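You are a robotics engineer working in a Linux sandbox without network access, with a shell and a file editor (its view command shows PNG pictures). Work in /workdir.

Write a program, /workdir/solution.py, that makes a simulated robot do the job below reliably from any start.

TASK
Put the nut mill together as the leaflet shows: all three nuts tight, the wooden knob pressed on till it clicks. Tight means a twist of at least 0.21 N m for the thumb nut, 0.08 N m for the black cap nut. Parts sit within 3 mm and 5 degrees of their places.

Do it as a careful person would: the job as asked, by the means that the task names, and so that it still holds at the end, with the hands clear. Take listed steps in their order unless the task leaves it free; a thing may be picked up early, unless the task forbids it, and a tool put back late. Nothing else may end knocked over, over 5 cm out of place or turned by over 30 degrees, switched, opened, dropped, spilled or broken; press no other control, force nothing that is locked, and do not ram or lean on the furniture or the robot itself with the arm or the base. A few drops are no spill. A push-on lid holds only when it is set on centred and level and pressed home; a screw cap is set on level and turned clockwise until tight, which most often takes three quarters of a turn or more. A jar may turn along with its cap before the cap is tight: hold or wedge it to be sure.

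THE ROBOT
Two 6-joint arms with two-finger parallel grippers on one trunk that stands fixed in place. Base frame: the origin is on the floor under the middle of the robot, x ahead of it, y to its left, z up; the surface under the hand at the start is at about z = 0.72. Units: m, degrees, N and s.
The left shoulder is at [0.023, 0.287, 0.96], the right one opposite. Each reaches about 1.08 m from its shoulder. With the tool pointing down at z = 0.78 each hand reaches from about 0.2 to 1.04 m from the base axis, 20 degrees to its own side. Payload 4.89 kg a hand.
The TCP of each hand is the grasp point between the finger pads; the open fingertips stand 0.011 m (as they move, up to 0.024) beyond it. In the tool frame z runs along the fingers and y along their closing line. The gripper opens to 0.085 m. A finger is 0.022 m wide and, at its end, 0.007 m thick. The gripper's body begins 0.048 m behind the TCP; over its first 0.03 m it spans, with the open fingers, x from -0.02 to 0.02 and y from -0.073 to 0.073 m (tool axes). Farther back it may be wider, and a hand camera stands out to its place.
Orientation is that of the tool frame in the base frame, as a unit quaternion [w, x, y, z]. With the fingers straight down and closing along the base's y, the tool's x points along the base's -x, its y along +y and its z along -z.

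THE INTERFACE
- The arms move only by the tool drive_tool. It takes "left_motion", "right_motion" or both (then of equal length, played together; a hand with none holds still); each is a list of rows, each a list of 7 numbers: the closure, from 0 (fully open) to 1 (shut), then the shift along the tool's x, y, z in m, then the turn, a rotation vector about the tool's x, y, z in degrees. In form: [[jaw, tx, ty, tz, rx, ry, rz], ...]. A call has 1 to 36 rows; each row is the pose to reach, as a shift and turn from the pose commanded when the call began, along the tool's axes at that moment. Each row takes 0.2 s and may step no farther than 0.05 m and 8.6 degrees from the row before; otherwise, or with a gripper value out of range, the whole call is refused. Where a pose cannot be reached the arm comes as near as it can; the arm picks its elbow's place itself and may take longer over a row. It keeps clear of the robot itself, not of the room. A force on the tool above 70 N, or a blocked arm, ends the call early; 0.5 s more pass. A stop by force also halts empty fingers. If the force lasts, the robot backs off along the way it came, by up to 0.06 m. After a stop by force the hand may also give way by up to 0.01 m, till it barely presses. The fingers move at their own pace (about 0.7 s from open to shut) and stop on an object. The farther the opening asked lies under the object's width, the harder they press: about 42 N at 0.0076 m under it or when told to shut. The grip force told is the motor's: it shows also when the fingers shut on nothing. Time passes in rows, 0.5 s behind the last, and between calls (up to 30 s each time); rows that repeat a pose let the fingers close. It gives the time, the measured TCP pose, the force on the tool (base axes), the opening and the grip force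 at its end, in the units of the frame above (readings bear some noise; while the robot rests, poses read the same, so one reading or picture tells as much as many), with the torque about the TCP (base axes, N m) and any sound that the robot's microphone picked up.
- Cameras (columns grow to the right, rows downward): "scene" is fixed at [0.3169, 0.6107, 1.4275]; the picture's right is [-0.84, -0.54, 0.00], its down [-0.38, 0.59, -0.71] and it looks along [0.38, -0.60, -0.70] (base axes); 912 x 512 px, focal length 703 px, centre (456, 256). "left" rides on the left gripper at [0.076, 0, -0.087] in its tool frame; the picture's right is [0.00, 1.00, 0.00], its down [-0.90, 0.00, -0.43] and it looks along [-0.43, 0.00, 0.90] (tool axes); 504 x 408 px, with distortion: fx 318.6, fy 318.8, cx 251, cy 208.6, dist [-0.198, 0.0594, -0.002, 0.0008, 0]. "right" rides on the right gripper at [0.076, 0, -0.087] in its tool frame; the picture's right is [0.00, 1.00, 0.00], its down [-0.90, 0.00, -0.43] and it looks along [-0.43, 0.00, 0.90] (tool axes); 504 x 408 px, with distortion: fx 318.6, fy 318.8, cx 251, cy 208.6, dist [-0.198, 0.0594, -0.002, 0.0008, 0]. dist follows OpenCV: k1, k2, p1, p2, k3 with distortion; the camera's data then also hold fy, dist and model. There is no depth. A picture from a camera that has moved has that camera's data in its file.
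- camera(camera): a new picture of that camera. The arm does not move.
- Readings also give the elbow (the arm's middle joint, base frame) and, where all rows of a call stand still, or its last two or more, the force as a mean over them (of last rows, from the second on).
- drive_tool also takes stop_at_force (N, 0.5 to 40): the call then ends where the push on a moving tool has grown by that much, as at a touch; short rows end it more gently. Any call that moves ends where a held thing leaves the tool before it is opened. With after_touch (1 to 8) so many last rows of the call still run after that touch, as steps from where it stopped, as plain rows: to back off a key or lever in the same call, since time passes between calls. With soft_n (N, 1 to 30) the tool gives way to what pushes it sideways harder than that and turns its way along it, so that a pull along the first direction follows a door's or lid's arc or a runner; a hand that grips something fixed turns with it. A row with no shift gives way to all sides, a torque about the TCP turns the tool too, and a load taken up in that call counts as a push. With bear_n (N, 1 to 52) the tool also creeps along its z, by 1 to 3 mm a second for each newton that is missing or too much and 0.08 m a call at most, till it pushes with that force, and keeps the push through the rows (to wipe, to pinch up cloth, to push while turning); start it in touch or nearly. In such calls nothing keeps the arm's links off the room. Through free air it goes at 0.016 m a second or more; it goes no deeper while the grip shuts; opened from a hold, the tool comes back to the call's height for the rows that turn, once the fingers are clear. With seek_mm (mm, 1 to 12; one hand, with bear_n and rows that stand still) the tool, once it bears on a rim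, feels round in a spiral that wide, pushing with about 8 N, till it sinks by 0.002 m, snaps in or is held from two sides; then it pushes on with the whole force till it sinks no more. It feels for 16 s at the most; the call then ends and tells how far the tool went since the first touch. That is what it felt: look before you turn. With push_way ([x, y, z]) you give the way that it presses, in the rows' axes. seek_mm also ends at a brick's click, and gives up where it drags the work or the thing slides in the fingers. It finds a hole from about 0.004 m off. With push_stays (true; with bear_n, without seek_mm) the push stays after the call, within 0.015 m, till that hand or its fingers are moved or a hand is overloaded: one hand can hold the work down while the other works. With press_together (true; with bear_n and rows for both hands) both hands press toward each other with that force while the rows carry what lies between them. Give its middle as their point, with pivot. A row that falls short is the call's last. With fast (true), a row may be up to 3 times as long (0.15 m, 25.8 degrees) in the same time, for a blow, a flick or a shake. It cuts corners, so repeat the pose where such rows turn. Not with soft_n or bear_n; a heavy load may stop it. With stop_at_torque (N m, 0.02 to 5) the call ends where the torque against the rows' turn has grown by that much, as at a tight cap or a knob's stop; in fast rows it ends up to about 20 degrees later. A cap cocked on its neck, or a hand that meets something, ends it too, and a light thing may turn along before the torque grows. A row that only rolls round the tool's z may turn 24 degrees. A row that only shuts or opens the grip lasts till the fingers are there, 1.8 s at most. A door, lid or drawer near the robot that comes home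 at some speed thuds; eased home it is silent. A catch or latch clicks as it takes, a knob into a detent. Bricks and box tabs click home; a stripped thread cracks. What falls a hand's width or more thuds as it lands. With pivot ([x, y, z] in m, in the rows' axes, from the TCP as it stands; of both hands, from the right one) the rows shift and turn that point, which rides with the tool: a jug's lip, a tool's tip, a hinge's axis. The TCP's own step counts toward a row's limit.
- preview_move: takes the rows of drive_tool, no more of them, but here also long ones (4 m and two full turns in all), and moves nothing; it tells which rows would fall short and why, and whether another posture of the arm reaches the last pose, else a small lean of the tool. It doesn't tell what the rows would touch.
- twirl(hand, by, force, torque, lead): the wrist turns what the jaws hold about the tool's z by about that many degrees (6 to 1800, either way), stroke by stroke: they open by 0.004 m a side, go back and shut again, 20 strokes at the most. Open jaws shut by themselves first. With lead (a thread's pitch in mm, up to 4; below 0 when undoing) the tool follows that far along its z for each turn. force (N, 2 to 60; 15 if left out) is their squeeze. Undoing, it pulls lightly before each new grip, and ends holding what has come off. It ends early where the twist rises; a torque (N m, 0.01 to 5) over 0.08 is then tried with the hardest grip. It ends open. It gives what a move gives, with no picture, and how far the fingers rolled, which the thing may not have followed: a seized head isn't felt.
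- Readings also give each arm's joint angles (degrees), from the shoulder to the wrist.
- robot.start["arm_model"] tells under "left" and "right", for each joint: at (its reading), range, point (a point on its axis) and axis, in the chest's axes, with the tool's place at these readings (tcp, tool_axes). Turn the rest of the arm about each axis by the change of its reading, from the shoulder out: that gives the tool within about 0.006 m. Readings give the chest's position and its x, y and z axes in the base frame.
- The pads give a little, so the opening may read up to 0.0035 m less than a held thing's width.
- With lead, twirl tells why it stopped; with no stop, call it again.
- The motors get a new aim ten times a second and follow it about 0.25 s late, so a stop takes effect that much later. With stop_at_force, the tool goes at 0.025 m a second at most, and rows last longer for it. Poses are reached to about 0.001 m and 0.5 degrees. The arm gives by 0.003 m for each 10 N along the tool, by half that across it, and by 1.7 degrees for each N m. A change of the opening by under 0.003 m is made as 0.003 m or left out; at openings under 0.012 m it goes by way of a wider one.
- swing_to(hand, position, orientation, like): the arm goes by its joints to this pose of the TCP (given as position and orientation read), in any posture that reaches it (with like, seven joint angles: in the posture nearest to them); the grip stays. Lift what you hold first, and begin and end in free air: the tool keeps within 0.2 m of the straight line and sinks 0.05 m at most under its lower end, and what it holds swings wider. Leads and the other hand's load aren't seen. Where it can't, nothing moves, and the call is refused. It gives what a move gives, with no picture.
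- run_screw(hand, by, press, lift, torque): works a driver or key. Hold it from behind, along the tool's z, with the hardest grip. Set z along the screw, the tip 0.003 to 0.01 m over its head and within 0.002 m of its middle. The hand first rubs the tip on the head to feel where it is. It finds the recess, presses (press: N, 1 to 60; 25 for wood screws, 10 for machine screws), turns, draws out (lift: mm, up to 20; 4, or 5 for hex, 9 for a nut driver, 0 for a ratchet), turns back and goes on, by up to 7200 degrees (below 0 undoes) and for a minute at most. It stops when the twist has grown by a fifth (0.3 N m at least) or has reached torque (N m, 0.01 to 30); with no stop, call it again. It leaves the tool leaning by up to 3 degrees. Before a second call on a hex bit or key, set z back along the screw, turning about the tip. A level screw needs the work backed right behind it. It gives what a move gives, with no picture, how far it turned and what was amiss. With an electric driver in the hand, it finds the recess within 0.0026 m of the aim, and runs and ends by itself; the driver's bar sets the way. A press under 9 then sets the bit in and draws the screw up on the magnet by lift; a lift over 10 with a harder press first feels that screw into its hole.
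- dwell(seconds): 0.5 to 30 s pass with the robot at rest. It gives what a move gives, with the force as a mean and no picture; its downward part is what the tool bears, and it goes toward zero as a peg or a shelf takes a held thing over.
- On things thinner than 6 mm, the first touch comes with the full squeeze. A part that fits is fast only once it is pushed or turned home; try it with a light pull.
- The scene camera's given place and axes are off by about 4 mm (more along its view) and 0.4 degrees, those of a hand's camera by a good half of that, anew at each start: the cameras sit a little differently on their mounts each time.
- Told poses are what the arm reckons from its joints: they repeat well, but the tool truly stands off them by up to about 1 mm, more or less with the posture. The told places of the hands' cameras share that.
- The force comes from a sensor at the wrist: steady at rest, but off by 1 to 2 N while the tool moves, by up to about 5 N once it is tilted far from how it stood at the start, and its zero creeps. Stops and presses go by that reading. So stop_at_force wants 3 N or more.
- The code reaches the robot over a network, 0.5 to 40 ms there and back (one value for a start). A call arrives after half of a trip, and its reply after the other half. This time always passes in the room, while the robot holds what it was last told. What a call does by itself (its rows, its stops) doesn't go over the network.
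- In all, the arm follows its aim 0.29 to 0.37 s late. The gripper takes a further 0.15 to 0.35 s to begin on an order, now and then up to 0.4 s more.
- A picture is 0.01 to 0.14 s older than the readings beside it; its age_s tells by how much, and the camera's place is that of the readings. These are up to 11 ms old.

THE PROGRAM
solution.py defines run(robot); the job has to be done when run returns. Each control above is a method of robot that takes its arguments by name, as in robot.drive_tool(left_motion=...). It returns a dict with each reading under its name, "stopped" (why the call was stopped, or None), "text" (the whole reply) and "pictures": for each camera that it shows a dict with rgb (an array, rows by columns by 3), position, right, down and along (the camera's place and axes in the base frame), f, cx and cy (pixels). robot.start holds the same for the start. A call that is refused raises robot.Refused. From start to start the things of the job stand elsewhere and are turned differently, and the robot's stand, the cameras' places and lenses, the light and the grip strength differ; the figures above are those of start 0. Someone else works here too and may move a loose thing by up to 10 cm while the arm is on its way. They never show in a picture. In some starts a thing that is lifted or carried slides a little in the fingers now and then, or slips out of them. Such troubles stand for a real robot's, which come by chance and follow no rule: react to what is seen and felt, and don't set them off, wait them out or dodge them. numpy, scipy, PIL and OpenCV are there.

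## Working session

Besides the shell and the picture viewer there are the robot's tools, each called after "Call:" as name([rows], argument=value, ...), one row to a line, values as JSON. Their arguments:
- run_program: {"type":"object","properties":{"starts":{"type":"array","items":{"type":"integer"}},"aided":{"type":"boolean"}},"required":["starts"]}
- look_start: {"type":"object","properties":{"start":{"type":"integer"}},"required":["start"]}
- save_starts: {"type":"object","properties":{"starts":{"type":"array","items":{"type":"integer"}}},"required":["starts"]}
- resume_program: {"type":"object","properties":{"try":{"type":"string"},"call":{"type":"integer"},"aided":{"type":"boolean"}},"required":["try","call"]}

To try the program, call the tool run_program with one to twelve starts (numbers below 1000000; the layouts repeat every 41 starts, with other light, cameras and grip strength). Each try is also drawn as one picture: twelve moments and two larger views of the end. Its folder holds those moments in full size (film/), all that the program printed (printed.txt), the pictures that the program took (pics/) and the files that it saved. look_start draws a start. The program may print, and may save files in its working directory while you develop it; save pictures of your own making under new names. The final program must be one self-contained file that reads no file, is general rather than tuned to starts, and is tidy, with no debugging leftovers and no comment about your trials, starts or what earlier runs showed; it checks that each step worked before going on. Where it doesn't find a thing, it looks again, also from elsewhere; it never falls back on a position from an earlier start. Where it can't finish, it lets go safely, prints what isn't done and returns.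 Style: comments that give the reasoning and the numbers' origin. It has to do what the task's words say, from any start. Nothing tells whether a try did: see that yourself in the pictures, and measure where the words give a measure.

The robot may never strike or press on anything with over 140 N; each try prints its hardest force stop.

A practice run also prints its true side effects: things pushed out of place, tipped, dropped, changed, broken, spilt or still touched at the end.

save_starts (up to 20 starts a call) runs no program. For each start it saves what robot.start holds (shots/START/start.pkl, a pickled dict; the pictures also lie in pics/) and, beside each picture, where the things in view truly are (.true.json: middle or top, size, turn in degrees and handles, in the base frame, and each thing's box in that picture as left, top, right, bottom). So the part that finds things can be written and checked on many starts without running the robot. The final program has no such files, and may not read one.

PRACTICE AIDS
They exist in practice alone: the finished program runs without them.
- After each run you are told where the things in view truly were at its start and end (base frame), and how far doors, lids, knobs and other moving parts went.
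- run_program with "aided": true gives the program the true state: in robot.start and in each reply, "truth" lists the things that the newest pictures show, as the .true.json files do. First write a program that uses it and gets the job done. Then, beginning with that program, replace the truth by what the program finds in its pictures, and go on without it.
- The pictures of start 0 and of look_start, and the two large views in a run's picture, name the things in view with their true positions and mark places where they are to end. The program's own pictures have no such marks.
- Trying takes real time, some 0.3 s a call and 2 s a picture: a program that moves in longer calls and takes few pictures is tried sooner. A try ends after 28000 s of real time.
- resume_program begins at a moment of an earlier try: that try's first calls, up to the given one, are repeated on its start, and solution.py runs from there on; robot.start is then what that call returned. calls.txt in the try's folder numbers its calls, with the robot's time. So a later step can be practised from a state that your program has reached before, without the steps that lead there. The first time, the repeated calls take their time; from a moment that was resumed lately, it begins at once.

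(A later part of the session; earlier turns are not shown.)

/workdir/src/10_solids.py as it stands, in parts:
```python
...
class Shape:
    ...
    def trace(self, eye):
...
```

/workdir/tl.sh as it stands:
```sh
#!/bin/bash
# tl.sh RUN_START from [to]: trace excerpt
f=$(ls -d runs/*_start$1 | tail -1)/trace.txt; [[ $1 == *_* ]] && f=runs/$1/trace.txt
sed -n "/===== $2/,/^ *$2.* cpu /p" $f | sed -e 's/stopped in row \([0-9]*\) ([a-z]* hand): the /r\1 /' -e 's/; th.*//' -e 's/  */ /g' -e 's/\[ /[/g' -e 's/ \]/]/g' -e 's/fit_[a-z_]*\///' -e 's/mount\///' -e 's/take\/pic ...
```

```bash
cd /workdir && ./tl.sh 239 crank 190 | grep -v "closely\|look_at" | head -70
```

```text
===== crank
 910.0 r [0.3 0.5 261.8] off [0.4 -0.4 -1.2] 0.3d F [-0.4 -0.8 -1.8] Mz -0.01 gap 22.4 square_shaft/go_to_easiest 
 fit mill body refit_mill [98] score 0.62 moved [0. -0.6 0.] 0.0d ERR [0.3 -0.1 -0.1] tilt 0/0
 913.4 r [-0.3 0.5 202.] off [0.5 0.3 -1.] 0.3d F [-0.4 -1.1 -0.7] Mz 0.01 gap 22.4 square_shaft/close_in 
 914.9 r [-0.3 0.3 202.1] off [0.3 0.3 -0.9] 0.4d F [-0.7 -1.1 -0.7] Mz 0.01 gap 8.3 square_shaft/set_jaws 
 915.7 r [-0.4 0.4 202.5] off [0.4 0.4 -0.5] 0.4d F [-0.2 -0.3 -1.2] Mz 0.00 gap 8.3 square_shaft 
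 917.0 r [-0.3 0.3 202.8] off [0.1 0.1 0.1] 0.2d F [-0.9 -1.1 -1.] Mz 0.00 gap 21.6 square_shaft/set_jaws 
 918.4 r [0.1 0.4 262.7] off [0.1 -0.3 -0.1] 0.1d F [-0.5 -0.9 -1.3] Mz -0.01 gap 21.6 square_shaft/back_off 
 settle crank [99, 100] score 0.60 [432.7 -12.4 22.5] ERR [-0.4 -0.2 0.3] tilt 7/7
 PLAN crank right cost 1.0/0.3 width 26 lean 8 -> 15 grip [46.5 0. 21.9]
 932.2 r [420.2 -10.8 91.5] off [0.8 -0.1 0.5] 0.3d F [-1.1 -0.4 -1.3] Mz 0.03 gap 38.1 pick/go 
 fit crank pick [101] score 0.67 moved [0.1 -0.1 0.] 0.0d ERR [-0.3 -0.4 0.3] tilt 7/7
 935.6 r [428.2 -12.3 31.6] off [-0.2 -0.2 0.] 0.3d F [-0.8 -0.3 -0.8] Mz 0.03 gap 38.1 pick/close_in 
 936.9 r [428.2 -12.3 31.6] off [-0.2 -0.2 0.] 0.3d F [-0.6 -0.5 -0.5] Mz 0.02 gap 24.8 pick/set_jaws 
 load crank 102 score 0.58 moved [-0. 0.2 0.] ERR [0.6 -0.3 0.3] tilt 8/7
 TEST DROP crank from 45
 938.2 r [428.3 -12.4 76.1] off [-0.2 0. -0.3] 0.1d F [-0.6 -0.6 -2.6] Mz 0.00 gap 24.8 insert/carry 
 939.5 r [428.3 -12.3 76.1] off [-0. 0. -0.2] 0.1d F [-0.8 -0.5 -1.5] Mz 0.02 gap 31.7 insert/carry/set_jaws {'heard': 'thud'}
 940.7 r [428.3 -12.3 76.1] off [-0. 0. -0.1] 0.0d F [-0.8 -0.4 -1.8] Mz 0.01 gap 0.0 insert/carry/set_jaws 
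TROUBLE test drop of the crank insert/carry
 942.4 r [428.3 -12.3 76.1] off [-0. 0. -0.] 0.0d F [-0.9 -0.8 -1.7] Mz 0.01 gap 38.1 recover/let_go/set_jaws 
 943.8 r [420.8 -11.5 135.7] off [-0.2 -0.3 0.1] 0.0d F [-0.7 -0.6 -1.7] Mz 0.01 gap 38.1 recover/let_go/back_off 
 fit mill body refit_mill [103] score 0.39 moved [0. 1. 0.] 0.0d ERR [0.3 1. -0.] tilt 0/0
 951.0 r [-0.1 -0.4 263.4] off [-0.4 0.1 0.4] 0.3d F [-1. -1.4 -1.1] Mz 0.00 gap 21.6 square_shaft/go_to_easiest 
 fit mill body refit_mill [104] score 0.60 moved [-0. -0.8 -0.] 0.0d ERR [0.3 0.2 -0.] tilt 0/0
 954.4 r [-0.2 -0.3 203.1] off [-0.3 0.2 0.1] 0.3d F [0. -0.9 -1.1] Mz 0.00 gap 21.6 square_shaft/close_in 
 955.6 r [-0.1 -0.2 202.9] off [-0.2 0.1 -0.1] 0.3d F [-0.5 -1. -1.1] Mz 0.01 gap 8.3 square_shaft/set_jaws 
 956.5 r [-0.1 -0.2 202.9] off [-0.2 0.1 -0.1] 0.3d F [-0.3 -1. -1.1] Mz 0.01 gap 8.3 square_shaft 
 957.7 r [-0.1 -0.2 202.9] off [-0.1 0.1 -0.] 0.4d F [-0.5 -1.3 -1.1] Mz 0.00 gap 21.6 square_shaft/set_jaws 
 959.2 r [0.5 -0.3 262.9] off [-0.2 -0.7 -0.] 0.2d F [-0.7 -1.1 -1.5] Mz -0.01 gap 21.6 square_shaft/back_off 
 found crank score 0.49 [625. -514. 739.3] yaw 105 ERR [-0. 0. 0.3] tilt 93/92
 settle crank [111, 112] score 0.49 [462. -2.8 19.1] ERR [15.8 3.3 3.1] tilt 79/92
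1011.7 r [456.6 16.1 46.6] off [0. 0.2 -0.] 0.3d F [-0.8 -1. -1.4] Mz 0.01 gap 0.0 take/tip_over/go_to_easiest 
1014.6 r [464.8 -13.1 47.2] off [0.7 0.5 0.6] 0.3d F [-0.2 -0.5 -1.5] Mz 0.00 gap 0.0 take/tip_over 
1016.2 r [465.6 -13.8 106.7] off [-0.1 -0. 0.1] 0.2d F [-0.4 -0.5 -1.6] Mz -0.01 gap 0.0 take/tip_over/back_off 
 settle crank [113, 114] score 0.08 [464.9 -25.1 16.6] ERR [10.4 11.3 1.6] tilt 99/93
 settle crank [113, 114] score 0.48 [476.4 -35. 15.1] ERR [0.1 0.2 0.1] tilt 93/93
 found crank score 0.48 [608.1 -523.8 738.1] yaw 115 ERR [0.1 0.2 0.1] tilt 93/93
 PLAN crank right cost 9.8/7.7 width 8 lean 33 -> 60 grip [85. -15.6 36.9]
1037.8 r [468.9 -103.4 83.5] off [-0.2 0.1 -0.] 0.4d F [-0.2 -2.7 -0.1] Mz 0.23 gap 19.5 take/set_aside/pick/pick/go 
 fit crank pick [115] score 0.36 moved [-0.5 -0.3 -0.] 0.0d ERR [-0.4 -0.1 0.1] tilt 93/93
1041.0 r [449.7 -76.5 33.8] off [0.3 0.1 0.2] 0.2d F [-0.4 -2.8 -0.6] Mz 0.23 gap 19.5 take/set_aside/pick/pick/close_in 
1042.3 r [449.7 -76.4 34.] off [0.4 0.1 0.4] 0.3d F [-0.4 -2.5 0.1] Mz 0.23 gap 8.0 take/set_aside/pick/pick/set_jaws 
 load crank 116 score 0.38 moved [0. 0.1 0.1] ERR [-0.4 0.2 -0.] tilt 94/93
1051.2 r [-14.1 -45.9 237.4] off [0.1 -0.3 1.2] 0.3d F [-0.4 -3.5 -0.7] Mz 0.51 gap 8.0 take/set_aside/put_down/carry/carry/go 
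1055.5 r [-170.5 -34.9 69.6] off [1.1 0. 0.7] 0.1d F [-0.6 -3.3 -0.3] Mz 0.56 gap 8.0 take/set_aside/put_down/carry/carry/go 
1058.2 r [-170.1 -35.8 45.3] off [0.2 -0.4 4.4] 0.2d F [-0.1 -2.6 1.1] Mz 0.51 gap 8.0 take/set_aside/put_down STOP r10 force on the tool 
1059.5 r [-170.1 -35.8 45.3] off [0. 0. 0.] 0.0d F [-0.6 -2.8 0.6] Mz 0.50 gap 19.5 take/set_aside/put_down/let_go/set_jaws 
1060.9 r [-168.8 -88.1 75.] off [-0.1 -0.5 0.3] 0.0d F [0. -3.2 0.3] Mz 0.53 gap 19.5 take/set_aside/put_down/let_go/back_off 
 settle crank [117, 118] score 0.43 [-214.9 -19.7 22.5] ERR [0.2 0.4 1.] tilt 0/0
 PLAN crank right cost 1.0/0.6 width 26 lean 0 -> 0 grip [36. -0. 25.6]
1082.2 l [-487.8 -261.4 281.1] off [0.7 0.1 -1.] 0.4d F [0.4 1. 0.1] Mz -0.02 gap 85.1 pick/go/park/go 
1087.1 r [-219.2 -20.6 93.5] off [-0.9 0.2 -1.] 0.4d F [-0.3 -0.9 -1.3] Mz 0.02 gap 19.5 pick/go 
1088.6 r [-219.1 -20.8 93.3] off [-0.6 0. -0.7] 0.2d F [-0.8 -0.8 -1.2] Mz 0.01 gap 37.6 pick/go/set_jaws 
 fit crank pick [119] score 0.62 moved [0.1 0. -0.] 0.0d ERR [0.3 0.4 1.] tilt 0/0
1091.8 r [-219.4 -20.6 34.3] off [-1. 0.1 -0.2] 0.2d F [-0.9 -1.1 -1.] Mz 0.02 gap 37.6 pick/close_in 
1093.1 r [-219.5 -20.8 34.5] off [-1.1 0.2 -0.] 0.2d F [-1.3 -0.9 -0.4] Mz 0.03 gap 25.6 pick/set_jaws 
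 load crank 120 score 0.50 moved [-0.2 1. -0.] ERR [0.3 0.7 -0.] tilt 0/0
1099.7 r [36. 0.9 250.1] off [1. 0. -0.4] 0.3d F [-0.5 -0.5 -1.6] Mz 0.02 gap 25.6 insert/carry/carry/go 
 reload crank 121 score 0.59/0.61 moved [0. 0. -0.1] 0.1d ERR [0.5 0.5 1.] tilt 0/0
 fit mill body refit_mill [121] score 0.43 moved [0.2 0.7 0.] 0.2d ERR [0.5 0.9 -0.] tilt 0/0
1104.2 r [36.5 0.6 217.4] off [0.6 -0.3 18.] 0.4d F [-0.8 -0.9 0.6] Mz 0.02 gap 25.3 insert/slide STOP r14 force on the tool 
1107.9 r [38.4 0.7 211.9] off [0. -2. -5.5] 0.9d F [-0.7 -1.4 0.2] Mz 0.02 gap 25.3 insert/slide/press STOP stopped in row 3 (right hand): it sank and bears again, or is held from two sides
1109.2 r [38.6 0.8 211.8] off [0.1 -0.1 12.4] 0.3d F [-0.9 -0.8 0.] Mz 0.03 gap 25.3 insert/slide STOP r4 force on the tool 
1118.1 r [43. 2.6 210.7] off [1.6 -4.5 -1.] 0.8d F [-1.7 1.3 -1.3] Mz 0.06 gap 25.3 insert/slide/press STOP stopped in row 3 (right hand): it sank and bears again, or is held from two sides
1120.2 r [38.4 1.1 244.6] off [0.4 0. 0.2] 0.2d F [-0.5 -0.7 -2.4] Mz -0.01 gap 25.3 insert/slide 
1121.5 r [36.8 0.1 250.3] off [0.1 -0.7 -0.1] 0.2d F [-0.3 -1. -2.3] Mz 0.01 gap 25.3 insert/carry/carry/go 
 reload crank 122 score 0.13/0.40 moved [1.2 -0.1 1.5] 17.1d ERR [-0.3 -2.7 3.7] tilt 17/18
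 fit mill body refit_mill [122] score 0.44 moved [-0.2 -0.1 -0.] 0.1d ERR [0.3 0.7 -0.] tilt 0/0
1126.4 r [31.4 1.5 219.] off [0.9 -0.1 20.3] 0.3d F [-0.6 -0.3 -1.2] Mz 0.07 gap 25.3 insert/slide STOP r17 force on the tool 
```

```bash
cd /workdir && cat > t70.py <<'E'
import glob,re,collections
st=collections.defaultdict(list)
for f in sorted(glob.glob('runs/02[1-4]_*/trace.txt')):
    step=None; seq=''
    def flush():
        if step and seq: st[step].append((f.split('/')[1].replace('_start',':')[1:],seq))
    for l in open(f):
        if l.startswith('====='): flush(); step=l[6:].strip(); seq=''
        elif 'PLAN' in l and seq: seq+='|'
        elif 'slide' in l and ' off ' in l:
            z=float(re.search(r'off \[(.*?)\]',l).group(1).split()[2])
            if 'press' in l: seq+='s%d '%round(-z)
            elif 'STOP' in l: seq+='D%d '%round(z)
            else: seq+='. '
        elif l.startswith('TROUBLE') and seq: seq+='T '
    flush()
for k,v in st.items():
    g=[x for x in v if 's' in x[1]]
    print(k,len(v),'groped',len(g))
    for x in g: print('    ',*x)
E
python t70.py | cut -c1-200
```

```text
drawer 34 groped 4
     21:85 D3 s-6 . 
     21:88 D6 s0 . 
     21:89 D6 s0 . 
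     22:141 D2 s-3 D-1 . D7 s-2 D8 s-2 D8 s0 D6 . . T T T T 
grinding ring 35 groped 3
     21:85 D10 s6 D4 
     21:89 D9 s1 . D11 s1 . D12 s1 . T |D4 
     23:176 D10 s0 . D10 s6 . 
hopper 34 groped 0
grinding shaft 35 groped 4
     21:89 D26 s2 D24 s10 D15 s15 . 
     24:232 D36 s27 D10 s9 . . . T |||
     24:233 D34 s9 D26 s1 . D25 s1 . D24 s2 D23 s0 . T |. 
     24:240 D26 s1 . . 
bridge 34 groped 0
first thumb nut 34 groped 3
     21:104 D10 s8 . 
     22:141 D9 s10 . 
     22:160 D11 s9 . 
second thumb nut 34 groped 2
     21:96 D10 s9 . 
     24:241 D9 s8 . 
bush 32 groped 6
     21:120 D8 s6 . 
     22:125 D9 s5 . 
     22:145 D7 s3 . 
     22:146 D9 s5 . 
     22:154 D9 s7 . 
     24:214 D8 s5 . 
collar 31 groped 0
crank 30 groped 2
     24:239 D18 s6 D12 s1 . D20 s5 D15 s1 . D18 s12 D7 s0 . T T T T 
     24:241 D11 s1 . D12 s1 . . 
cap nut 28 groped 11
     21:92 D7 s5 . 
     22:125 D7 s5 . 
     22:127 D6 s5 . 
     22:128 D7 s6 . 
     22:145 D7 s5 . 
     22:163 D8 s5 . 
     23:176 D8 s5 . 
     24:218 D7 s5 . 
     24:233 D7 s5 . 
     24:238 D6 s5 . 
     24:241 D6 s5 . 
knob 26 groped 7
     21:89 D13 s14 . 
     22:127 D13 s14 . 
     22:146 D19 s3 D16 s13 . T T 
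     23:176 D14 s14 . . . 
     24:218 D13 s10 . 
     24:233 D16 s9 D7 . D16 s3 D13 s8 D5 . D14 s4 D10 . T |D15 s11 . 
     24:237 D15 s2 D13 s3 D10 . D17 s9 D8 . D16 s8 D8 
```

```bash
cd /workdir && ./tl.sh 237 knob 150 | grep -v "closely\|look_at" | sed -n '8,60p' | sed -e 's/Mz [-0-9.]* //' -e 's/stopped in row 3 (right hand)://'; ./tl.sh 233 knob 150 | grep -v "closely\|look_at" | sed -n '10,42p'| sed -e 's/Mz [-0-9.]* //' -e 's/stopped in row 3 (right hand)://'
```

```text
1488.9 r [166.8 -0.3 123.7] off [0.3 -0.6 -0.2] 0.3d F [2.1 2.5 1.1] gap 34.5 pick/go 
1493.2 r [152.5 -7.6 90.] off [0.2 0.4 -0.2] 0.1d F [1.6 2.4 0.4] gap 34.5 pick/go 
 fit knob pick [161] score 0.54 moved [0.2 -0.2 -0.] 0.0d ERR [-0.2 0.2 0.7] tilt 83/84
1496.5 r [147.5 28. 41.9] off [0.4 -0. 0.] 0.1d F [1.7 2.3 0.3] gap 34.5 pick/close_in 
1497.9 r [147.8 27.6 43.1] off [0.1 -0.3 1.2] 0.2d F [0.9 2.3 2.7] gap 26.0 pick/set_jaws 
 load knob 162 score 0.33 moved [0.1 -0.4 0.1] ERR [-0.8 0.4 0.9] tilt 83/83
 TEST DROP knob from 41
1499.1 r [147.8 27.8 78.1] off [0.1 -0.2 -4.9] 0.1d F [1.6 2.2 -0.2] gap 0.0 insert/carry STOP r3 held thing left the tool
1500.5 r [147.9 27.8 78.1] off [0. -0.1 0.] 0.0d F [1.7 2.2 0.1] gap 34.0 insert/carry/set_jaws 
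1501.8 r [147.9 27.8 78.1] off [0. -0.1 0.] 0.0d F [1.5 2.1 0.2] gap 0.0 insert/carry/set_jaws 
TROUBLE test drop of the knob insert/carry
1503.2 r [147.9 27.8 78.1] off [0. -0. 0.] 0.0d F [1.4 2. 0.] gap 34.0 recover/let_go/set_jaws 
1504.7 r [153.7 -7.7 126.2] off [-0.3 -0.4 -0.2] 0.0d F [1.9 2.6 0.] gap 34.0 recover/let_go/back_off 
 fit mill body refit_mill [163] score 0.51 moved [-1.1 -0.5 0.] 0.4d ERR [-0.7 -0. 0.3] tilt 0/0
 fit mill body refit_mill [164] score 0.55 moved [0.6 0.4 0.1] 0.0d ERR [-0.1 0.4 0.4] tilt 0/0
 best crank find_crank [164] score 0.47 moved [0.3 -0.1 -0.5] 0.8d ERR [-0.1 0.9 2.1] tilt 1/2
 best crank find_crank [164] score 0.62 moved [0.1 0. -0.1] 0.3d ERR [-0. 1. 2.] tilt 1/2
 found knob score 0.60 [791.2 -287.1 741.4] yaw 124 ERR [0.2 -0.1 0.4] tilt 80/82
 settle knob [171, 172] score 0.49 [146.8 52.8 19.9] ERR [0.3 0.5 0.2] tilt 82/82
 settle knob [171, 172] score 0.49 [146.8 52.7 20.] ERR [0.3 0.5 0.3] tilt 82/82
 PLAN knob right cost 1.4/1.1 width 28 lean 8 -> 5 grip [-14.9 0. 26.]
1563.1 r [148.5 54.3 95.6] off [0.1 0.3 0.3] 0.2d F [1.2 0.3 0.6] gap 40.0 take/set_aside/pick/pick/go 
 fit knob pick [173] score 0.46 moved [0.3 -0.1 0.] 0.0d ERR [0.5 0.3 0.3] tilt 82/82
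1566.5 r [142. 49.1 35.5] off [-0.4 0.1 -0.3] 0.1d F [1.3 0.3 0.3] gap 40.0 take/set_aside/pick/pick/close_in 
1567.7 r [142. 49.2 35.5] off [-0.3 0.1 -0.3] 0.1d F [1.3 -0.1 0.5] gap 27.5 take/set_aside/pick/pick/set_jaws 
 load knob 174 score 0.27 moved [0.1 -0.2 -0.] ERR [-0.2 0.4 0.3] tilt 82/82
1576.3 r [-180.1 -58.2 169.5] off [0.3 0.2 -0.1] 0.3d F [0.9 0.4 0.] gap 27.5 take/set_aside/put_down/carry/carry/go 
1578.1 r [-179.6 -58. 60.] off [0.6 -0.4 0.2] 0.3d F [0.9 0.4 0.] gap 27.5 take/set_aside/put_down/carry/carry/go 
1580.8 r [-179.6 -58.5 36.1] off [0.1 -0.5 4.3] 0.4d F [1.6 0.1 0.9] gap 27.5 take/set_aside/put_down STOP r10 force on the tool 
1582.3 r [-179.7 -58.5 36.1] off [0. 0.1 0.] 0.0d F [1.2 0.3 0.5] gap 39.5 take/set_aside/put_down/let_go/set_jaws 
1583.9 r [-177.2 -53.9 95.4] off [0. 0.3 -0.5] 0.0d F [0.8 0.2 -0.2] gap 39.5 take/set_aside/put_down/let_go/back_off 
 settle knob [175, 176] score 0.57 [-176.5 -52. 20.3] ERR [-0.3 -0.2 0.1] tilt 84/85
 settle knob [175, 176] score 0.57 [-176.5 -52. 20.3] ERR [-0.3 -0.2 0.1] tilt 83/85
 PLAN knob right cost 2.2/1.0 width 28 lean 53 -> 30 grip [-12.6 0. 35.9]
1603.1 l [-595.5 -306. 279.1] off [-0.8 -0.4 -0.8] 0.3d F [-0.4 0.2 1.] gap 85.3 pick/go/park/go 
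1609.9 r [-207. -109.7 71.] off [-0.6 0.4 0.3] 0.2d F [1. 2.9 -1.3] gap 39.5 pick/go 
 fit knob pick [177] score 0.62 moved [-0.1 0.3 -0.] 0.0d ERR [-0.3 0.1 0.1] tilt 83/85
1613.3 r [-184.8 -66.1 34.9] off [0.4 0.4 0.] 0.2d F [0.7 2.6 -1.7] gap 39.5 pick/close_in 
1614.7 r [-184.9 -66.4 34.8] off [0.1 0.5 -0.1] 0.2d F [0.8 2.9 -1.1] gap 27.5 pick/set_jaws 
 load knob 178 score 0.42 moved [0. -0.7 0.1] ERR [0.1 0.7 0.1] tilt 83/85
1622.5 r [95. 9.8 261.1] off [1.1 0.3 -0.5] 0.3d F [1.6 -0.5 1.3] gap 27.5 insert/carry/carry/go 
 reload knob 179 score 0.27/0.29 moved [-0.1 -0. -0.1] 0.0d ERR [-0.6 0.9 0.4] tilt 1/1
 best crank insert [179] score 0.47 moved [0.9 -1.6 -0.7] 1.5d ERR [0.9 -0.6 1.3] tilt 2/2
1626.9 r [98.3 12.3 233.7] off [1.4 -1.6 14.8] 0.2d F [1.2 -1.3 3.7] gap 27.5 insert/slide STOP r14 force on the tool 
1644.1 r [98.2 11.6 231.3] off [-0.7 0.1 -2.4] 0.5d F [1.2 0.1 8.5] gap 27.5 insert/slide/press {'the right tool went since the first touch': 
1645.3 r [98.4 11.9 231.7] off [0.3 -0.6 12.8] 1.0d F [1.1 0.3 5.1] gap 27.5 insert/slide STOP r4 force on the tool 
1662.4 r [99.1 11.6 229.1] off [-0.3 -0.7 -2.6] 2.6d F [1.4 -1. 9.2] gap 27.2 insert/slide/press {'the right tool went since the first touch':
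1663.6 r [98.8 11.9 228.4] off [0.3 -0. 9.6] 1.2d F [1.5 -1.7 4.5] gap 27.2 insert/slide STOP r4 force on the tool 
 reload knob 180 score 0.05/0.15 moved [0. 0. 0.] 0.0d ERR [0.3 1. -2.2] tilt 2/16
1666.4 r [99.4 10.8 253.6] off [-0.8 0.5 -1.1] 0.3d F [1.7 -0.2 0.8] gap 27.2 insert/slide 
1667.7 r [98. 10.6 259.6] off [-0.4 -0. -0.3] 0.2d F [1.4 -0.3 0.8] gap 27.2 insert/carry/carry/go 
 reload knob 181 score 0.06/0.24 moved [-1.7 0.2 -2.8] 0.1d ERR [0.8 0.8 1.3] tilt 2/16
 best crank insert [181] score 0.46 moved [-5.2 -1.3 -0.5] 8.0d ERR [0.7 -0.9 0.8] tilt 3/3
 fit knob pick [156] score 0.53 moved [-0.1 0.2 0.] 0.0d ERR [-0.6 -0.2 0.2] tilt 59/60
1481.2 r [142.3 74.3 36.3] off [0.4 0.3 -0.6] 0.1d F [-0.1 -0.3 -1.] gap 40.3 pick/close_in 
1482.7 r [142.3 74.3 36.5] off [0.4 0.3 -0.4] 0.1d F [-0.1 -0.1 -0.6] gap 27.3 pick/set_jaws 
 load knob 157 score 0.28 moved [-0.1 -0.5 -0.] ERR [-0.4 0.3 0.2] tilt 59/61
1491.1 r [95.3 -7.7 262.2] off [-0.3 -0. 0.2] 0.2d F [0.5 -1.1 -0.2] gap 27.5 insert/carry/carry/go 
1492.0 r [94.9 -7.9 258.1] off [-0.5 0.4 -0.2] 0.2d F [0.2 -0.9 -0.2] gap 27.5 insert/carry/carry/go 
 reload knob 158 score 0.07/0.17 moved [0. 0. 0.] 0.0d ERR [0.8 -0.1 0.1] tilt 1/5
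 best crank insert [158] score 0.58 moved [-1.1 -1.6 -0.8] 1.2d ERR [-0.8 -0.7 0.8] tilt 2/2
1495.9 r [97.8 -9.5 231.1] off [-0.1 -1.3 15.5] 0.4d F [-0.1 -2.3 1.8] gap 27.5 insert/slide STOP r14 force on the tool 
1505.2 r [94.8 -8.1 222.5] off [1.4 3. -8.6] 1.4d F [0.5 -1.3 2.7] gap 27.5 insert/slide/press STOP  it sank and
1506.5 r [95.1 -8.2 222.4] off [-0.1 -0.5 6.8] 0.5d F [0.4 -0.4 2.3] gap 27.5 insert/slide STOP r3 force on the tool 
 reload knob 159 score 0.04/0.13 moved [0. 0. 0.] 0.0d ERR [1.8 0.8 -1.3] tilt 2/12
1509.5 r [95.9 -7.3 253.] off [0.8 0.1 -1.] 0.7d F [0.1 -0.6 -0.7] gap 27.5 insert/slide 
1510.7 r [97.4 -8.9 256.2] off [0.5 0.6 -0.3] 0.4d F [0.3 -0.6 -0.8] gap 27.5 insert/carry/carry/go 
 reload knob 160 score 0.04/0.16 moved [0. 0. 0.] 0.0d ERR [2. 1.4 -0.7] tilt 2/12
 best crank insert [160] score 0.58 moved [-1.7 -1. -0.5] 3.2d ERR [-0.5 -0.7 0.3] tilt 3/3
1514.8 r [98.7 -14.1 230.5] off [-0.4 -1.1 16.1] 0.2d F [0.2 -0.3 2.4] gap 27.5 insert/slide STOP r14 force on the tool 
1532.1 r [98.5 -13.7 227.2] off [0.4 0.2 -3.3] 0.8d F [0. -3.3 8.1] gap 27.3 insert/slide/press {'the right tool went since the first touch': 
1533.4 r [98. -13.4 227.6] off [0.2 -0.1 13.2] 0.9d F [-0.1 -1.7 3.9] gap 27.3 insert/slide STOP r4 force on the tool 
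1545.9 r [94.1 -14.2 219.9] off [-0.8 3.9 -7.7] 1.7d F [0.7 -1.4 1.9] gap 27.3 insert/slide/press STOP  it sank 
1547.2 r [94.4 -14.2 219.6] off [-0. -0.5 5.] 0.4d F [0.3 -0.3 2.6] gap 27.3 insert/slide STOP r2 force on the tool 
 reload knob 161 score 0.03/0.08 moved [0. 0. 0.] 0.0d ERR [1.9 1.5 -4.] tilt 3/11
1550.3 r [94.8 -13.9 252.1] off [0.4 0.9 -0.9] 0.3d F [0.1 -1. -0.8] gap 27.3 insert/slide 
1551.6 r [99. -14.5 255.5] off [-0.2 0.2 0.1] 0.3d F [0.1 -0.6 -0.5] gap 27.3 insert/carry/carry/go 
 reload knob 162 score 0.04/0.09 moved [0. 0. 0.] 0.0d ERR [2. 1.5 -3.2] tilt 3/12
 best crank insert [162] score 0.57 moved [-3.4 0. 0.] 4.6d ERR [-0.9 -0.7 0.3] tilt 3/3
1556.0 r [96.3 -22.5 228.2] off [-0.4 -0.8 13.6] 0.2d F [0.2 -0.4 2.] gap 27.3 insert/slide STOP r15 force on the tool 
1573.2 r [97.3 -22.6 223.8] off [-0.1 -1. -4.4] 1.8d F [0.3 -0.7 8.4] gap 27.3 insert/slide/press {'the right tool went since the first touch'
1574.6 r [96.6 -22.1 224.2] off [0.5 0.3 9.7] 1.1d F [-0.3 -0.8 4.1] gap 27.3 insert/slide STOP r4 force on the tool 
 reload knob 163 score 0.03/0.07 moved [0. 0. 0.] 0.0d ERR [1.6 1.3 -5.5] tilt 3/8
1577.3 r [97.9 -22.6 251.1] off [0.1 0.8 -1.4] 0.7d F [0.1 -0.9 -1.3] gap 27.3 insert/slide 
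TROUBLE the knob doesn't go in insert
1585.7 r [143.2 73.8 96.6] off [-0.4 -0.3 -1.3] 0.3d F [-0.8 0. -0.7] gap 27.3 recover/put_down/carry/carry/go 
```

```bash
cd /workdir && ./tl.sh 239 crank 150 | grep -v "closely\|look_at" | sed -n '71,110p' | sed -e 's/Mz [-0-9.]* //' -e 's/stopped in row 3 (right hand)://'; echo; ./tl.sh 241 crank 150 | grep -v "closely\|look_at" | grep -A14 "insert/carry/carry" | tail -22 | sed -e 's/Mz [-0-9.]* //' -e 's/stopped in row 3 (right hand)://'
```

```text
1130.0 r [32.7 1. 213.8] off [-0.5 -1.3 -5.2] 1.1d F [-0.9 -0.4 0.4] gap 25.3 insert/slide/press STOP  it sank a
1131.3 r [33. 1. 213.7] off [-0. -0.2 15.] 0.4d F [-0.7 -0.1 -0.7] gap 25.3 insert/slide STOP r4 force on the tool 
1139.5 r [37.5 2.7 212.8] off [1.5 -4.6 -0.9] 1.2d F [-2. 2. -2.1] gap 25.3 insert/slide/press STOP  it sank and
1141.6 r [33.4 1.3 244.] off [0.2 -0.8 -0.6] 0.1d F [-0.3 0.1 -2.2] gap 25.3 insert/slide 
1142.8 r [31.3 0.4 249.7] off [0.4 -0.1 0.] 0.2d F [-0.5 0. -2.2] gap 25.3 insert/carry/carry/go 
 reload crank 123 score 0.23/0.45 moved [1.2 0.2 2.8] 26.1d ERR [-0.4 -3. 5.1] tilt 26/18
 fit mill body refit_mill [123] score 0.61 moved [0.1 -0.4 -0.1] 0.1d ERR [0.4 0.3 -0.1] tilt 0/0
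1148.3 r [24.5 0.2 213.1] off [0.7 0.1 18.4] 0.3d F [-0.6 0.6 0.3] gap 25.3 insert/slide STOP r18 force on the tool 
1159.8 r [27.1 0.4 201.6] off [0.1 -2.7 -11.5] 1.4d F [-0.9 1. 0.5] gap 25.3 insert/slide/press STOP  it sank an
1161.0 r [26.8 0.6 201.5] off [0.2 0.3 6.8] 0.4d F [-1.1 0.7 -0.5] gap 25.3 insert/slide STOP r3 force on the tool 
1178.3 r [25.3 -0.8 201.5] off [-1.4 1.6 0.] 0.7d F [2.6 -1.4 5.] gap 25.3 insert/slide/press {'the right tool went since the first touch': '[
1180.5 r [27.6 -0.4 237.6] off [-0.9 -0.5 -3.] 0.5d F [-0.6 1. -2.6] gap 25.3 insert/slide 
TROUBLE the crank doesn't go in insert
TROUBLE the right hand has no clear way recover/put_down/carry/carry/go
1184.4 r [27.1 -0.9 201.8] off [-0.8 0.1 142.6] 0.3d F [-0.9 1.2 0.2] gap 25.3 recover STOP r9 force on the tool 
1185.6 r [27.1 -1. 201.7] off [-0.1 -0. -0.1] 0.0d F [-0.7 0.9 -0.8] gap 38.1 recover/let_go/set_jaws 
1187.1 r [-14.2 -0.1 245.7] off [0. 0.5 -0.1] 0.0d F [-0.9 0.7 -1.1] gap 38.1 recover/let_go/back_off 
 fit mill body refit_mill [124] score 0.45 moved [0.5 0. -0.] 0.2d ERR [0.9 0.3 -0.1] tilt 0/0
1194.1 r [-0.1 0.3 262.9] off [0.3 0.1 -0.1] 0.3d F [-0.2 -0.4 -1.4] gap 22.4 square_shaft/go_to_easiest 
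 fit mill body refit_mill [125] score 0.51 moved [-0.5 -0.2 -0.] 0.1d ERR [0.4 0.1 -0.1] tilt 0/0
1197.5 r [-0.6 0.6 211.4] off [0.6 0.6 8.4] 0.2d F [0. -0.9 0.8] gap 22.4 square_shaft/close_in STOP r12 force on the tool 
TROUBLE a finger met something square_shaft/close_in
1198.9 r [0.3 -0.2 271.1] off [-1. -0.9 -0.3] 0.1d F [-0.6 -0.7 -1.8] gap 22.4 recover/back_off 
 fit mill body refit_mill [126] score 0.37 moved [0.1 0.3 -0.] 0.0d ERR [0.5 0.4 -0.2] tilt 0/0
1204.9 r [0. -0.1 263.4] off [-0.1 -0. 0.4] 0.3d F [0. -0.3 -1.] gap 22.4 square_shaft/go_to_easiest 
 fit mill body refit_mill [127] score 0.51 moved [-0.2 -0.3 -0.] 0.0d ERR [0.2 0.1 -0.2] tilt 0/0
1208.4 r [-0.2 0.3 211.6] off [0.3 0.2 8.6] 0.3d F [0. -0.2 0.5] gap 22.4 square_shaft/close_in STOP r13 force on the tool 
TROUBLE a finger met something square_shaft/close_in
 crank cpu 42 rss 306 mounts 

 908.7 r [35.9 -0.1 239.5] off [-0.3 0.3 -3.9] 1.2d F [-0.5 -0.2 -0.9] gap 25.2 insert/slide 
 910.0 r [35.8 -0. 244.3] off [-0.2 0.4 -1.7] 0.7d F [-1.3 0.1 -1.1] gap 25.2 insert/carry/carry/go 
 reload crank 101 score 0.22/0.56 moved [2.1 -0. 1.7] 15.6d ERR [0.2 0.7 2.] tilt 15/18
 fit mill body refit_mill [101] score 0.40 moved [0. 0.3 -0.] 0.1d ERR [0.8 1.5 -0.] tilt 0/0
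 915.0 r [31.7 1.1 206.7] off [0.4 0.2 12.1] 0.3d F [-1.6 -0.5 1.7] gap 25.2 insert/slide STOP r19 force on the tool 
 932.3 r [29.8 1.3 205.5] off [0.3 1.9 -1.2] 2.8d F [1.8 -4.2 7.9] gap 25.2 insert/slide/press {'the right tool went since the first touch': 
 934.6 r [31.6 -1.4 239.1] off [-2.1 0.3 -3.9] 0.7d F [-1.2 -0.7 -0.4] gap 25.2 insert/slide 
 935.9 r [31.1 -0.3 243.8] off [-0.4 0.7 -1.8] 0.5d F [-1.7 0.2 -0.5] gap 25.2 insert/carry/carry/go 
 reload crank 102 score 0.46/0.62 moved [-0.3 -0. 1.9] 3.9d ERR [-0. 1.3 0.5] tilt 4/5
 fit mill body refit_mill [102] score 0.61 moved [-0.2 -0.5 -0.] 0.2d ERR [0.5 1. -0.1] tilt 0/0
 941.6 r [30.4 -0.9 196.6] off [-0.4 0.6 0.6] 0.2d F [-1.2 -0.3 3.5] gap 25.2 insert/slide 
 reload crank 103 score 0.58/0.58 moved [0. 0. -0.] 0.5d ERR [0.5 0.7 -0.1] tilt 1/1
 944.9 r [30.3 -0.8 194.7] off [-0.3 0.7 -1.3] 0.2d F [-0.9 -0.1 0.5] gap 38.0 let_go/set_jaws 
 946.5 r [11.5 -0.4 251.7] off [0. -0.4 -0.4] 0.1d F [-1.6 0.2 0.3] gap 38.0 let_go/back_off 
 fit mill body refit_mill [104] score 0.62 moved [0.1 -0.1 -0.] 0.0d ERR [0.7 0.9 -0.1] tilt 0/0
 best crank shown [104] score 0.60 moved [-0.1 -0.5 -2.9] 1.9d ERR [0.6 1.4 1.4] tilt 2/5
 crank cpu 12 rss 305 mounts 
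===== crank turned for the knob
 fit mill body refit_mill [126] score 0.43 moved [0. 0.5 0.] 0.2d ERR [0.5 1. 0.1] tilt 0/0
 best crank find_crank [126] score 0.35 moved [-38. 50.5 -0.5] 102.6d ERR [0.7 0.6 1.9] tilt 0/3
 best crank find_crank [126] score 0.53 moved [-0.3 -0.8 -0.1] 1.2d ERR [0.4 -0.2 1.9] tilt 1/3
1205.5 r [0.8 -0.6 274.4] off [-0.9 -0.4 0.1] 0.3d F [-0.1 -0.1 0.5] gap 37.7 point_crank/go 
```

```bash
cd /workdir && grep -h "PLAN crank\|PLAN grinding shaft" runs/02[2-4]_*/trace.txt | sed -e 's/  */ /g' -e 's/\[ /[/' | awk '{print}' | sed -e 's/.*PLAN //' -e 's/cost [0-9.]*\///' -e 's/right\|left//' | sort | uniq -c | sort -k2,2 -k1,1nr | cut -c1-100 | awk '{k=$2; n[k]++; if(n[k]<=40) print}' | sed -e 's/  */ /g' | paste - - | column -t -s$'\t' | cut -c1-170
```

```text
bash: column: command not found
```

```bash
cd /workdir && cat src/35_search.py
```

```text
# ---------------------------------------------------------------- searching pictures for a shape

VOXEL = 4 * MM
FIXTURES = MILL, LEFT_BOARD, RIGHT_BOARD

# How far a thing's own z may lean as it rests (degrees): on an edge of a board, on its side or on its head.
RESTING_LEANS = {
    MILL: (0,), LEFT_BOARD: (0,), RIGHT_BOARD: (0,), DRAWER: (0, 5), BRIDGE: (0, 7), CRANK: (0, 10, 20, 32),
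    RING: (0, 10, 20, 180), HOPPER: (0, 7, 14, 61, 68, 75, 180), SHAFT: (84, 90, 96, 102), COLLAR: range(0, 91, 18)}
BARS = CRANK, BRIDGE  # after a fall these may also stand on a long edge


@functools.cache
def stances(shape):
    """The orientations in which a shape may rest, so close that its ends move by 6 mm from one to the next."""
    step = np.degrees(6 * MM / shape.radius)

    def circle(span, spacing):
        return np.linspace(0, span, max(1, round(span / spacing)), endpoint=False)

    leaning_ones = [turn(Z, toward) @ turn(Y, lean) @ turn(Z, spin - toward)
                    for lean in RESTING_LEANS.get(shape, range(0, 181, 18))
                    for toward in circle(360 * abs(np.sin(np.radians(lean))), max(step, 10 * bool(shape.folds)))
                    / max(abs(np.sin(np.radians(lean))), 1e-6)
                    for spin in (circle(360 / shape.folds, step) if shape.folds else (toward,))]
    on_edge = [turn(Z, yaw) @ turn(Y, pitch) @ turn(X, roll) for roll in (90, -90) for pitch in (-8, 0, 8)
               for yaw in circle(360 / shape.folds, step)] if shape in BARS else []
    return np.array(leaning_ones + on_edge)


@functools.cache
def stencils(shape):
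    """For each stance, in voxels from the foot of the shape's middle: points in the shape, and points round it."""
    faces, colours = shape.faces
    faces = faces[colours == shape.colour]
    if shape is MILL:  # from above, its top plate with the bore is what tells it from a board
        faces = faces[faces[:, 2] > 0.083]
    inner = thinned(faces[:, :3] - 1.5 * MM * faces[:, 3:], shape.radius / 5)
    outer = faces[:, :3] + 7 * MM * faces[:, 3:]
    bare = shape.distance(outer) > 6 * MM
    outer, normals, result = outer[bare], faces[bare, 3:], []
    for stance in stances(shape):
        middle = apply(stance, shape.middle)
        foot = np.r_[middle[:2], np.min(shape.skin @ stance[2, :3])]
        inside, beside = apply(stance, inner) - foot, apply(stance, outer[abs(normals @ stance[2, :3]) < 0.5]) - foot
        inside, beside = (points[points[:, 2] > 0] for points in (inside, beside))
        result.append([np.floor(points[np.linspace(0, len(points) - 1, count).astype(int)] / VOXEL
                                + (0.5, 0.5, 0)).astype(np.int8) for points, count in ((inside, 48), (beside, 32))]
                      + [middle[2] - foot[2]])
    return [np.array(column) for column in zip(*result)]


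NUDGES = np.array(list(itertools.product(*[(-3.6, -1.8, 0, 1.8, 3.6)] * 3))) * MM


def nudged(shape, poses, views):
    """Each pose, shifted by the few mm that lay most of its outline on edges; the best come first."""
    totals = np.zeros((len(poses), len(NUDGES)))
    for view in views:
        outlines = []
        for pose in poses:
            columns = shape.contour(apply(inverse(pose), view.pose[:3, 3]), 4)
            points, tangents, weights = (column[::1 + len(column) // 90] for column in columns)
            outlines.append((*view.pixels(apply(pose, np.array([points, points + MM * tangents]))), weights))
        spread = np.vstack([outline[0] for outline in outlines])
        low = np.clip(spread.min(0).astype(int) - 16, 0, view.size - 8)
        high = np.clip(spread.max(0).astype(int) + 16, low + 8, view.size)
        maps = view.outline_maps(shape, low, high)
        moves = view.pixels(apply(poses[0], shape.middle) + NUDGES)
        moves -= moves[len(NUDGES) // 2] + low
        for total, (pixels, ahead, weights) in zip(totals, outlines):
            ways = np.round(np.arctan2(*((pixels - ahead) * (1, -1)).T) * 8 / np.pi).astype(int) % 16
            column, row = (np.clip((pixels[:, k] + moves[:, k, None] + 0.5).astype(int), 0, high[k] - low[k] - 1) for k in (0, 1))
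            weights = weights * sample(view.unblocked, pixels)
            total += maps[ways, row, column] @ weights / (weights.sum() + 15)
    return [frame(NUDGES[np.argmax(totals[k])]) @ poses[k] for k in np.argsort(-totals.max(1))]


def colour_match(thing, views, others=()):
    """The share of the thing's visible surface that has the colour it should have."""
    likely = [np.zeros(1)]
    for view in views:
        eye = view.pose[:3, 3]
        points, colours = thing.shape.surface(apply(inverse(thing.pose), eye))
        points = apply(thing.pose, points[colours == thing.shape.colour])
        pixels = view.pixels(points)
        shown = (sample(view.unblocked, pixels) > 0.99) & in_sight(points, eye, others)
        likely.append(sample(view.materials[thing.shape.colour], pixels[shown]) / 255)
    return float(np.mean(np.concatenate(likely)))


class Search:
    """The space over a patch of table, as a set of pictures shows it.

    A point inside a thing has its colour in every picture. That proposes places; the edges decide among them."""

    def __init__(self, views, low, high, known):
        self.views, self.known = views, list(known)
        self.margin = 48  # voxels round the patch: room for the largest stencil
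        self.corner = np.r_[low, TABLE_Z + VOXEL / 2] - (self.margin * VOXEL, self.margin * VOXEL, 0)
        self.cells = np.ceil(np.subtract(high, low) / VOXEL).astype(int)
        grid = np.meshgrid(*(np.arange(count + 2 * self.margin) for count in self.cells), 0, indexing="ij")
        self.floor = self.corner + np.stack(grid, -1)[:, :, 0] * VOXEL
        tall = [thing for thing in known if thing.shape is MILL]
        coarse = self.floor[::2, ::2] + 15 * MM * Z
        self.open = [cv2.resize(in_sight(coarse.reshape(-1, 3), view.pose[:3, 3], tall).reshape(coarse.shape[:2])
                                .astype(np.float32), self.floor.shape[1::-1]) for view in views]
        self.layer = functools.cache(self.layer)

    def layer(self, level):
        """For each material, the mean over the pictures of how likely it is at each voxel of one height."""
        points = self.floor + level * VOXEL * Z
        sums, count = dict.fromkeys(self.views[0].materials, 0.0), 0.5
        for view, unhidden in zip(self.views, self.open):
            pixels = view.pixels(points).astype(np.float32)
            seen = unhidden * cv2.remap(view.unblocked, pixels, None, cv2.INTER_NEAREST)
            count = count + seen
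            for name in sums:
                sums[name] = sums[name] + seen * cv2.remap(view.materials[name], pixels, None, cv2.INTER_LINEAR)
        return {name: (value / count).astype(np.uint8) for name, value in sums.items()}

    def proposals(self, shape):
        """Lists of likely poses: a list for each place, the likeliest place first."""
        inside, beside, heights = stencils(shape)
        lifts = 1 if shape in FIXTURES else 5  # a part may rest on a board and its fixtures
        levels = max(inside[..., 2].max(), beside[..., 2].max()) + lifts
        volume = np.stack([self.layer(level)[shape.colour] for level in range(levels)], -1).astype(np.int16)
        for thing in self.known:
            if shape.colour in thing.shape.colours or thing.shape.colour in ("black", "white", "steel"):
                near = np.argwhere(np.linalg.norm(self.floor[..., :2] - thing.middle[:2], axis=2) < thing.shape.radius + VOXEL)
                spots = np.c_[np.repeat(near, levels, 0), np.tile(np.arange(levels), len(near))]
                volume[tuple(spots[thing.distance(self.corner + spots * VOXEL) < 4 * MM].T)] = 0
        volume = np.ascontiguousarray(volume.transpose(2, 0, 1))

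        def scores(index, x0, y0, width, depth):
            total = np.zeros((lifts, width, depth), np.int16)
            for points, add in ((inside[index], np.add), (beside[index], np.subtract)):
                for x, y, z in (points + np.array((x0 + self.margin, y0 + self.margin, 0))).tolist():
                    add(total, volume[z:z + lifts, x:x + width, y:y + depth], out=total)
            return total

        some = range(0, len(inside), 1 + len(inside) // 500)
        best = functools.reduce(np.maximum, (scores(index, 0, 0, *self.cells).max(0) for index in some))
        while best.max() > 0:
            peak = np.array(np.unravel_index(np.argmax(best), best.shape))
            reach = max(2, round(0.3 * shape.radius / VOXEL))
            x0, y0 = np.clip(peak - reach, 0, self.cells - 2 * reach - 1)
            local = np.array([scores(index, x0, y0, 2 * reach + 1, 2 * reach + 1) for index in range(len(inside))])
            order = np.argsort(-local.max((1, 2, 3)))[:200 if shape.radius < 0.025 else 60]
            lift, x, y = np.unravel_index(local[order].reshape(len(order), -1).argmax(1), local.shape[1:])
            middles = self.floor[x0 + x + self.margin, y0 + y + self.margin] + np.outer((lift - 0.5) * VOXEL + heights[order], Z)
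            if shape.radius < 0.025:  # the colours tell where a small part is, but not which way up
                middles[:] = middles[:20].mean(0)
            yield [frame(middle) @ stance @ frame(-shape.middle) for middle, stance in zip(middles, stances(shape)[order])]
            cv2.circle(best, peak[::-1].tolist(), round(max(min(shape.radius, 0.025), shape.radius / 3) / VOXEL), 0, -1)

    def find(self, shape, hints=(), places=5):
        """The best fitting thing of this shape, with its score. `hints` are poses worth trying first."""
        found = Thing(shape, np.eye(4))
        for poses in itertools.chain(([hint] for hint in hints), itertools.islice(self.proposals(shape), places)):
            thing = settle(shape, poses, self.views, self.known)
            taken = any(np.linalg.norm(other.middle - thing.middle) < 20 * MM for other in self.known if other.shape is shape)
            if thing.score > found.score and not taken:
                found = thing
            if found.score > (DOUBTFUL if shape.radius > 0.06 and shape is not MILL else SURE):
                break
        return found


SURE, DOUBTFUL = 0.33, 0.2


def rests(thing, known):
    """1 if the thing touches the table or another thing, toward 0 the more it would float or sink into them."""
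    if thing.shape in FIXTURES:
        return 1.0
    gap = clearance(skin_balls(thing), known)
    return 1 / (1 + (max(0.0, abs(gap) - 2 * MM) / (2.5 * MM)) ** 2)


def seated(shape, poses, known):
    """The poses, raised or lowered until the shape rests on the table or on a known thing."""
    poses, skin = np.array(poses), skin_balls(Thing(shape, np.eye(4)))
    for _ in range(3):
        poses[:, 2, 3] -= clearance(placed(poses, skin), known)
    return poses


def settle(shape, poses, views, known):
    """The best fit to the pictures that any of these rough poses leads to."""
    tall = [thing for thing in known if thing.shape.bounds[1][2] > 0.03]

    def judged(start, slack=(5, 5, 5, 15, 15, 15), widths=(2.5, 1.5, 0.9, 0.6)):
        pose, edges = fit(shape, start, views, slack, tall, widths)
        thing = Thing(shape, pose)
        thing.score = edges * rests(thing, known) * min(1.0, 0.4 + colour_match(thing, views, tall))
        thing.score *= 0.85 if thing.axis[2] < -0.7 and shape is not COLLAR else 1.0  # few parts stand on their heads
        return thing

    def best_of(poses, count):
        starts = []
        for pose in nudged(shape, poses, views):
            if len(starts) < count and all(mismatch(shape, pose, start) > 7 * MM for start in starts):
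                starts.append(pose)
        return max(map(judged, starts), key=lambda thing: thing.score)

    best = best_of(poses, 4)
    if best.score < SURE and len(poses) > 1:  # the colours tell a place better than its height
        best = max(best, best_of(seated(shape, poses, known), 3), key=lambda thing: thing.score)
    if shape is CRANK:  # its bar looks much the same after any half turn about its middle
        flips = [best.pose @ about((shape.middle[0], 0, 6 * MM), turn(axis, 180)) for axis in (X, Y, Z)]
        best = max(best, *map(judged, flips), key=lambda thing: thing.score)
    # A last round, close about the winner, gets out of a near miss.
    rock = np.degrees(3 * MM / shape.radius)
    rocked = [about(best.middle, screw(np.r_[0, 0, 0, np.radians(rock) * np.array(way)])) @ best.pose
              for way in itertools.product((-1.5, 0, 1.5), repeat=3)]
    best = max(best, best_of(rocked, 2), key=lambda thing: thing.score)
    # Most things stand flat. Where that fits the pictures about as well, it is the better guess.
    up = np.sign(best.axis[2]) * Z
    if angle_between(best.axis, up) < 20:
        level = judged(about(best.middle, swing(best.axis, up)) @ best.pose, (3, 3, 3, 0.01, 0.01, 5))
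        if level.score > 0.93 * best.score or shape in FIXTURES:
            return level
    return best


def mismatch(shape, a, b):
    """Roughly how far the shape's surface lies apart at two poses."""
    angle = apart(a, b)[1] if shape.folds else angle_between(a[:3, 2], b[:3, 2])
    return np.linalg.norm(apply(a, shape.middle) - apply(b, shape.middle)) + np.radians(angle) * shape.radius


def face(thing, views, others):
    """Turns a thing by half a turn if that suits the pictures better: its outline is the same both ways."""
    starts = [thing.pose, thing.pose @ turn(Z, 180)]
    thing.pose, thing.score = best_fit(thing.shape, starts, views, [0.01] * 6, others, (0.6,))


def face_ring(pose, views, others, spins=range(0, 180, 5)):
    """The ring's pose, turned to where its lugs are, and their score. They are too small a share of its
    outline to decide a fit of the whole."""
    starts = [pose @ turn(Z, spin) for spin in spins]
    return best_fit(LUGS, starts, views, (0.01, 0.01, 0.01, 0.01, 0.01, 3), [*others, Thing(BARREL, pose)], FINE[1:])


def face_mill(mill, views):
    """Turns the mill so that its opening is where the pictures show the black base plate instead of a wooden wall."""
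    floor = np.array([(x, y, 11) for x in range(-30, 31, 10) for y in (-50, -45, -40)]) * MM

    def blackness(pose):
        points, seen = apply(pose, floor), [[100.0]]  # a side that no picture shows ranks between the two
        for view in views:
            pixels = view.pixels(points[in_sight(points, view.pose[:3, 3], [Thing(MILL, pose)])])
            seen.append(sample(view.materials["steel"], pixels[sample(view.unblocked, pixels) > 0.99]))
        return np.concatenate(seen).mean()

    mill.pose = max(mill.pose, mill.pose @ turn(Z, 180), key=blackness)


def balance(gain, views):
    """Sets a camera's colour gain (in place) so that what looks like wood has the boards' colour: most of it is board."""
    for _ in range(2):
        wood = [view.rgb[view.materials["wood"] > 200] for view in views]
        gain[:] = PINE_RGB / np.median(np.vstack([PINE_RGB / gain] + wood), 0)
        for view in views:
            del view.materials
```

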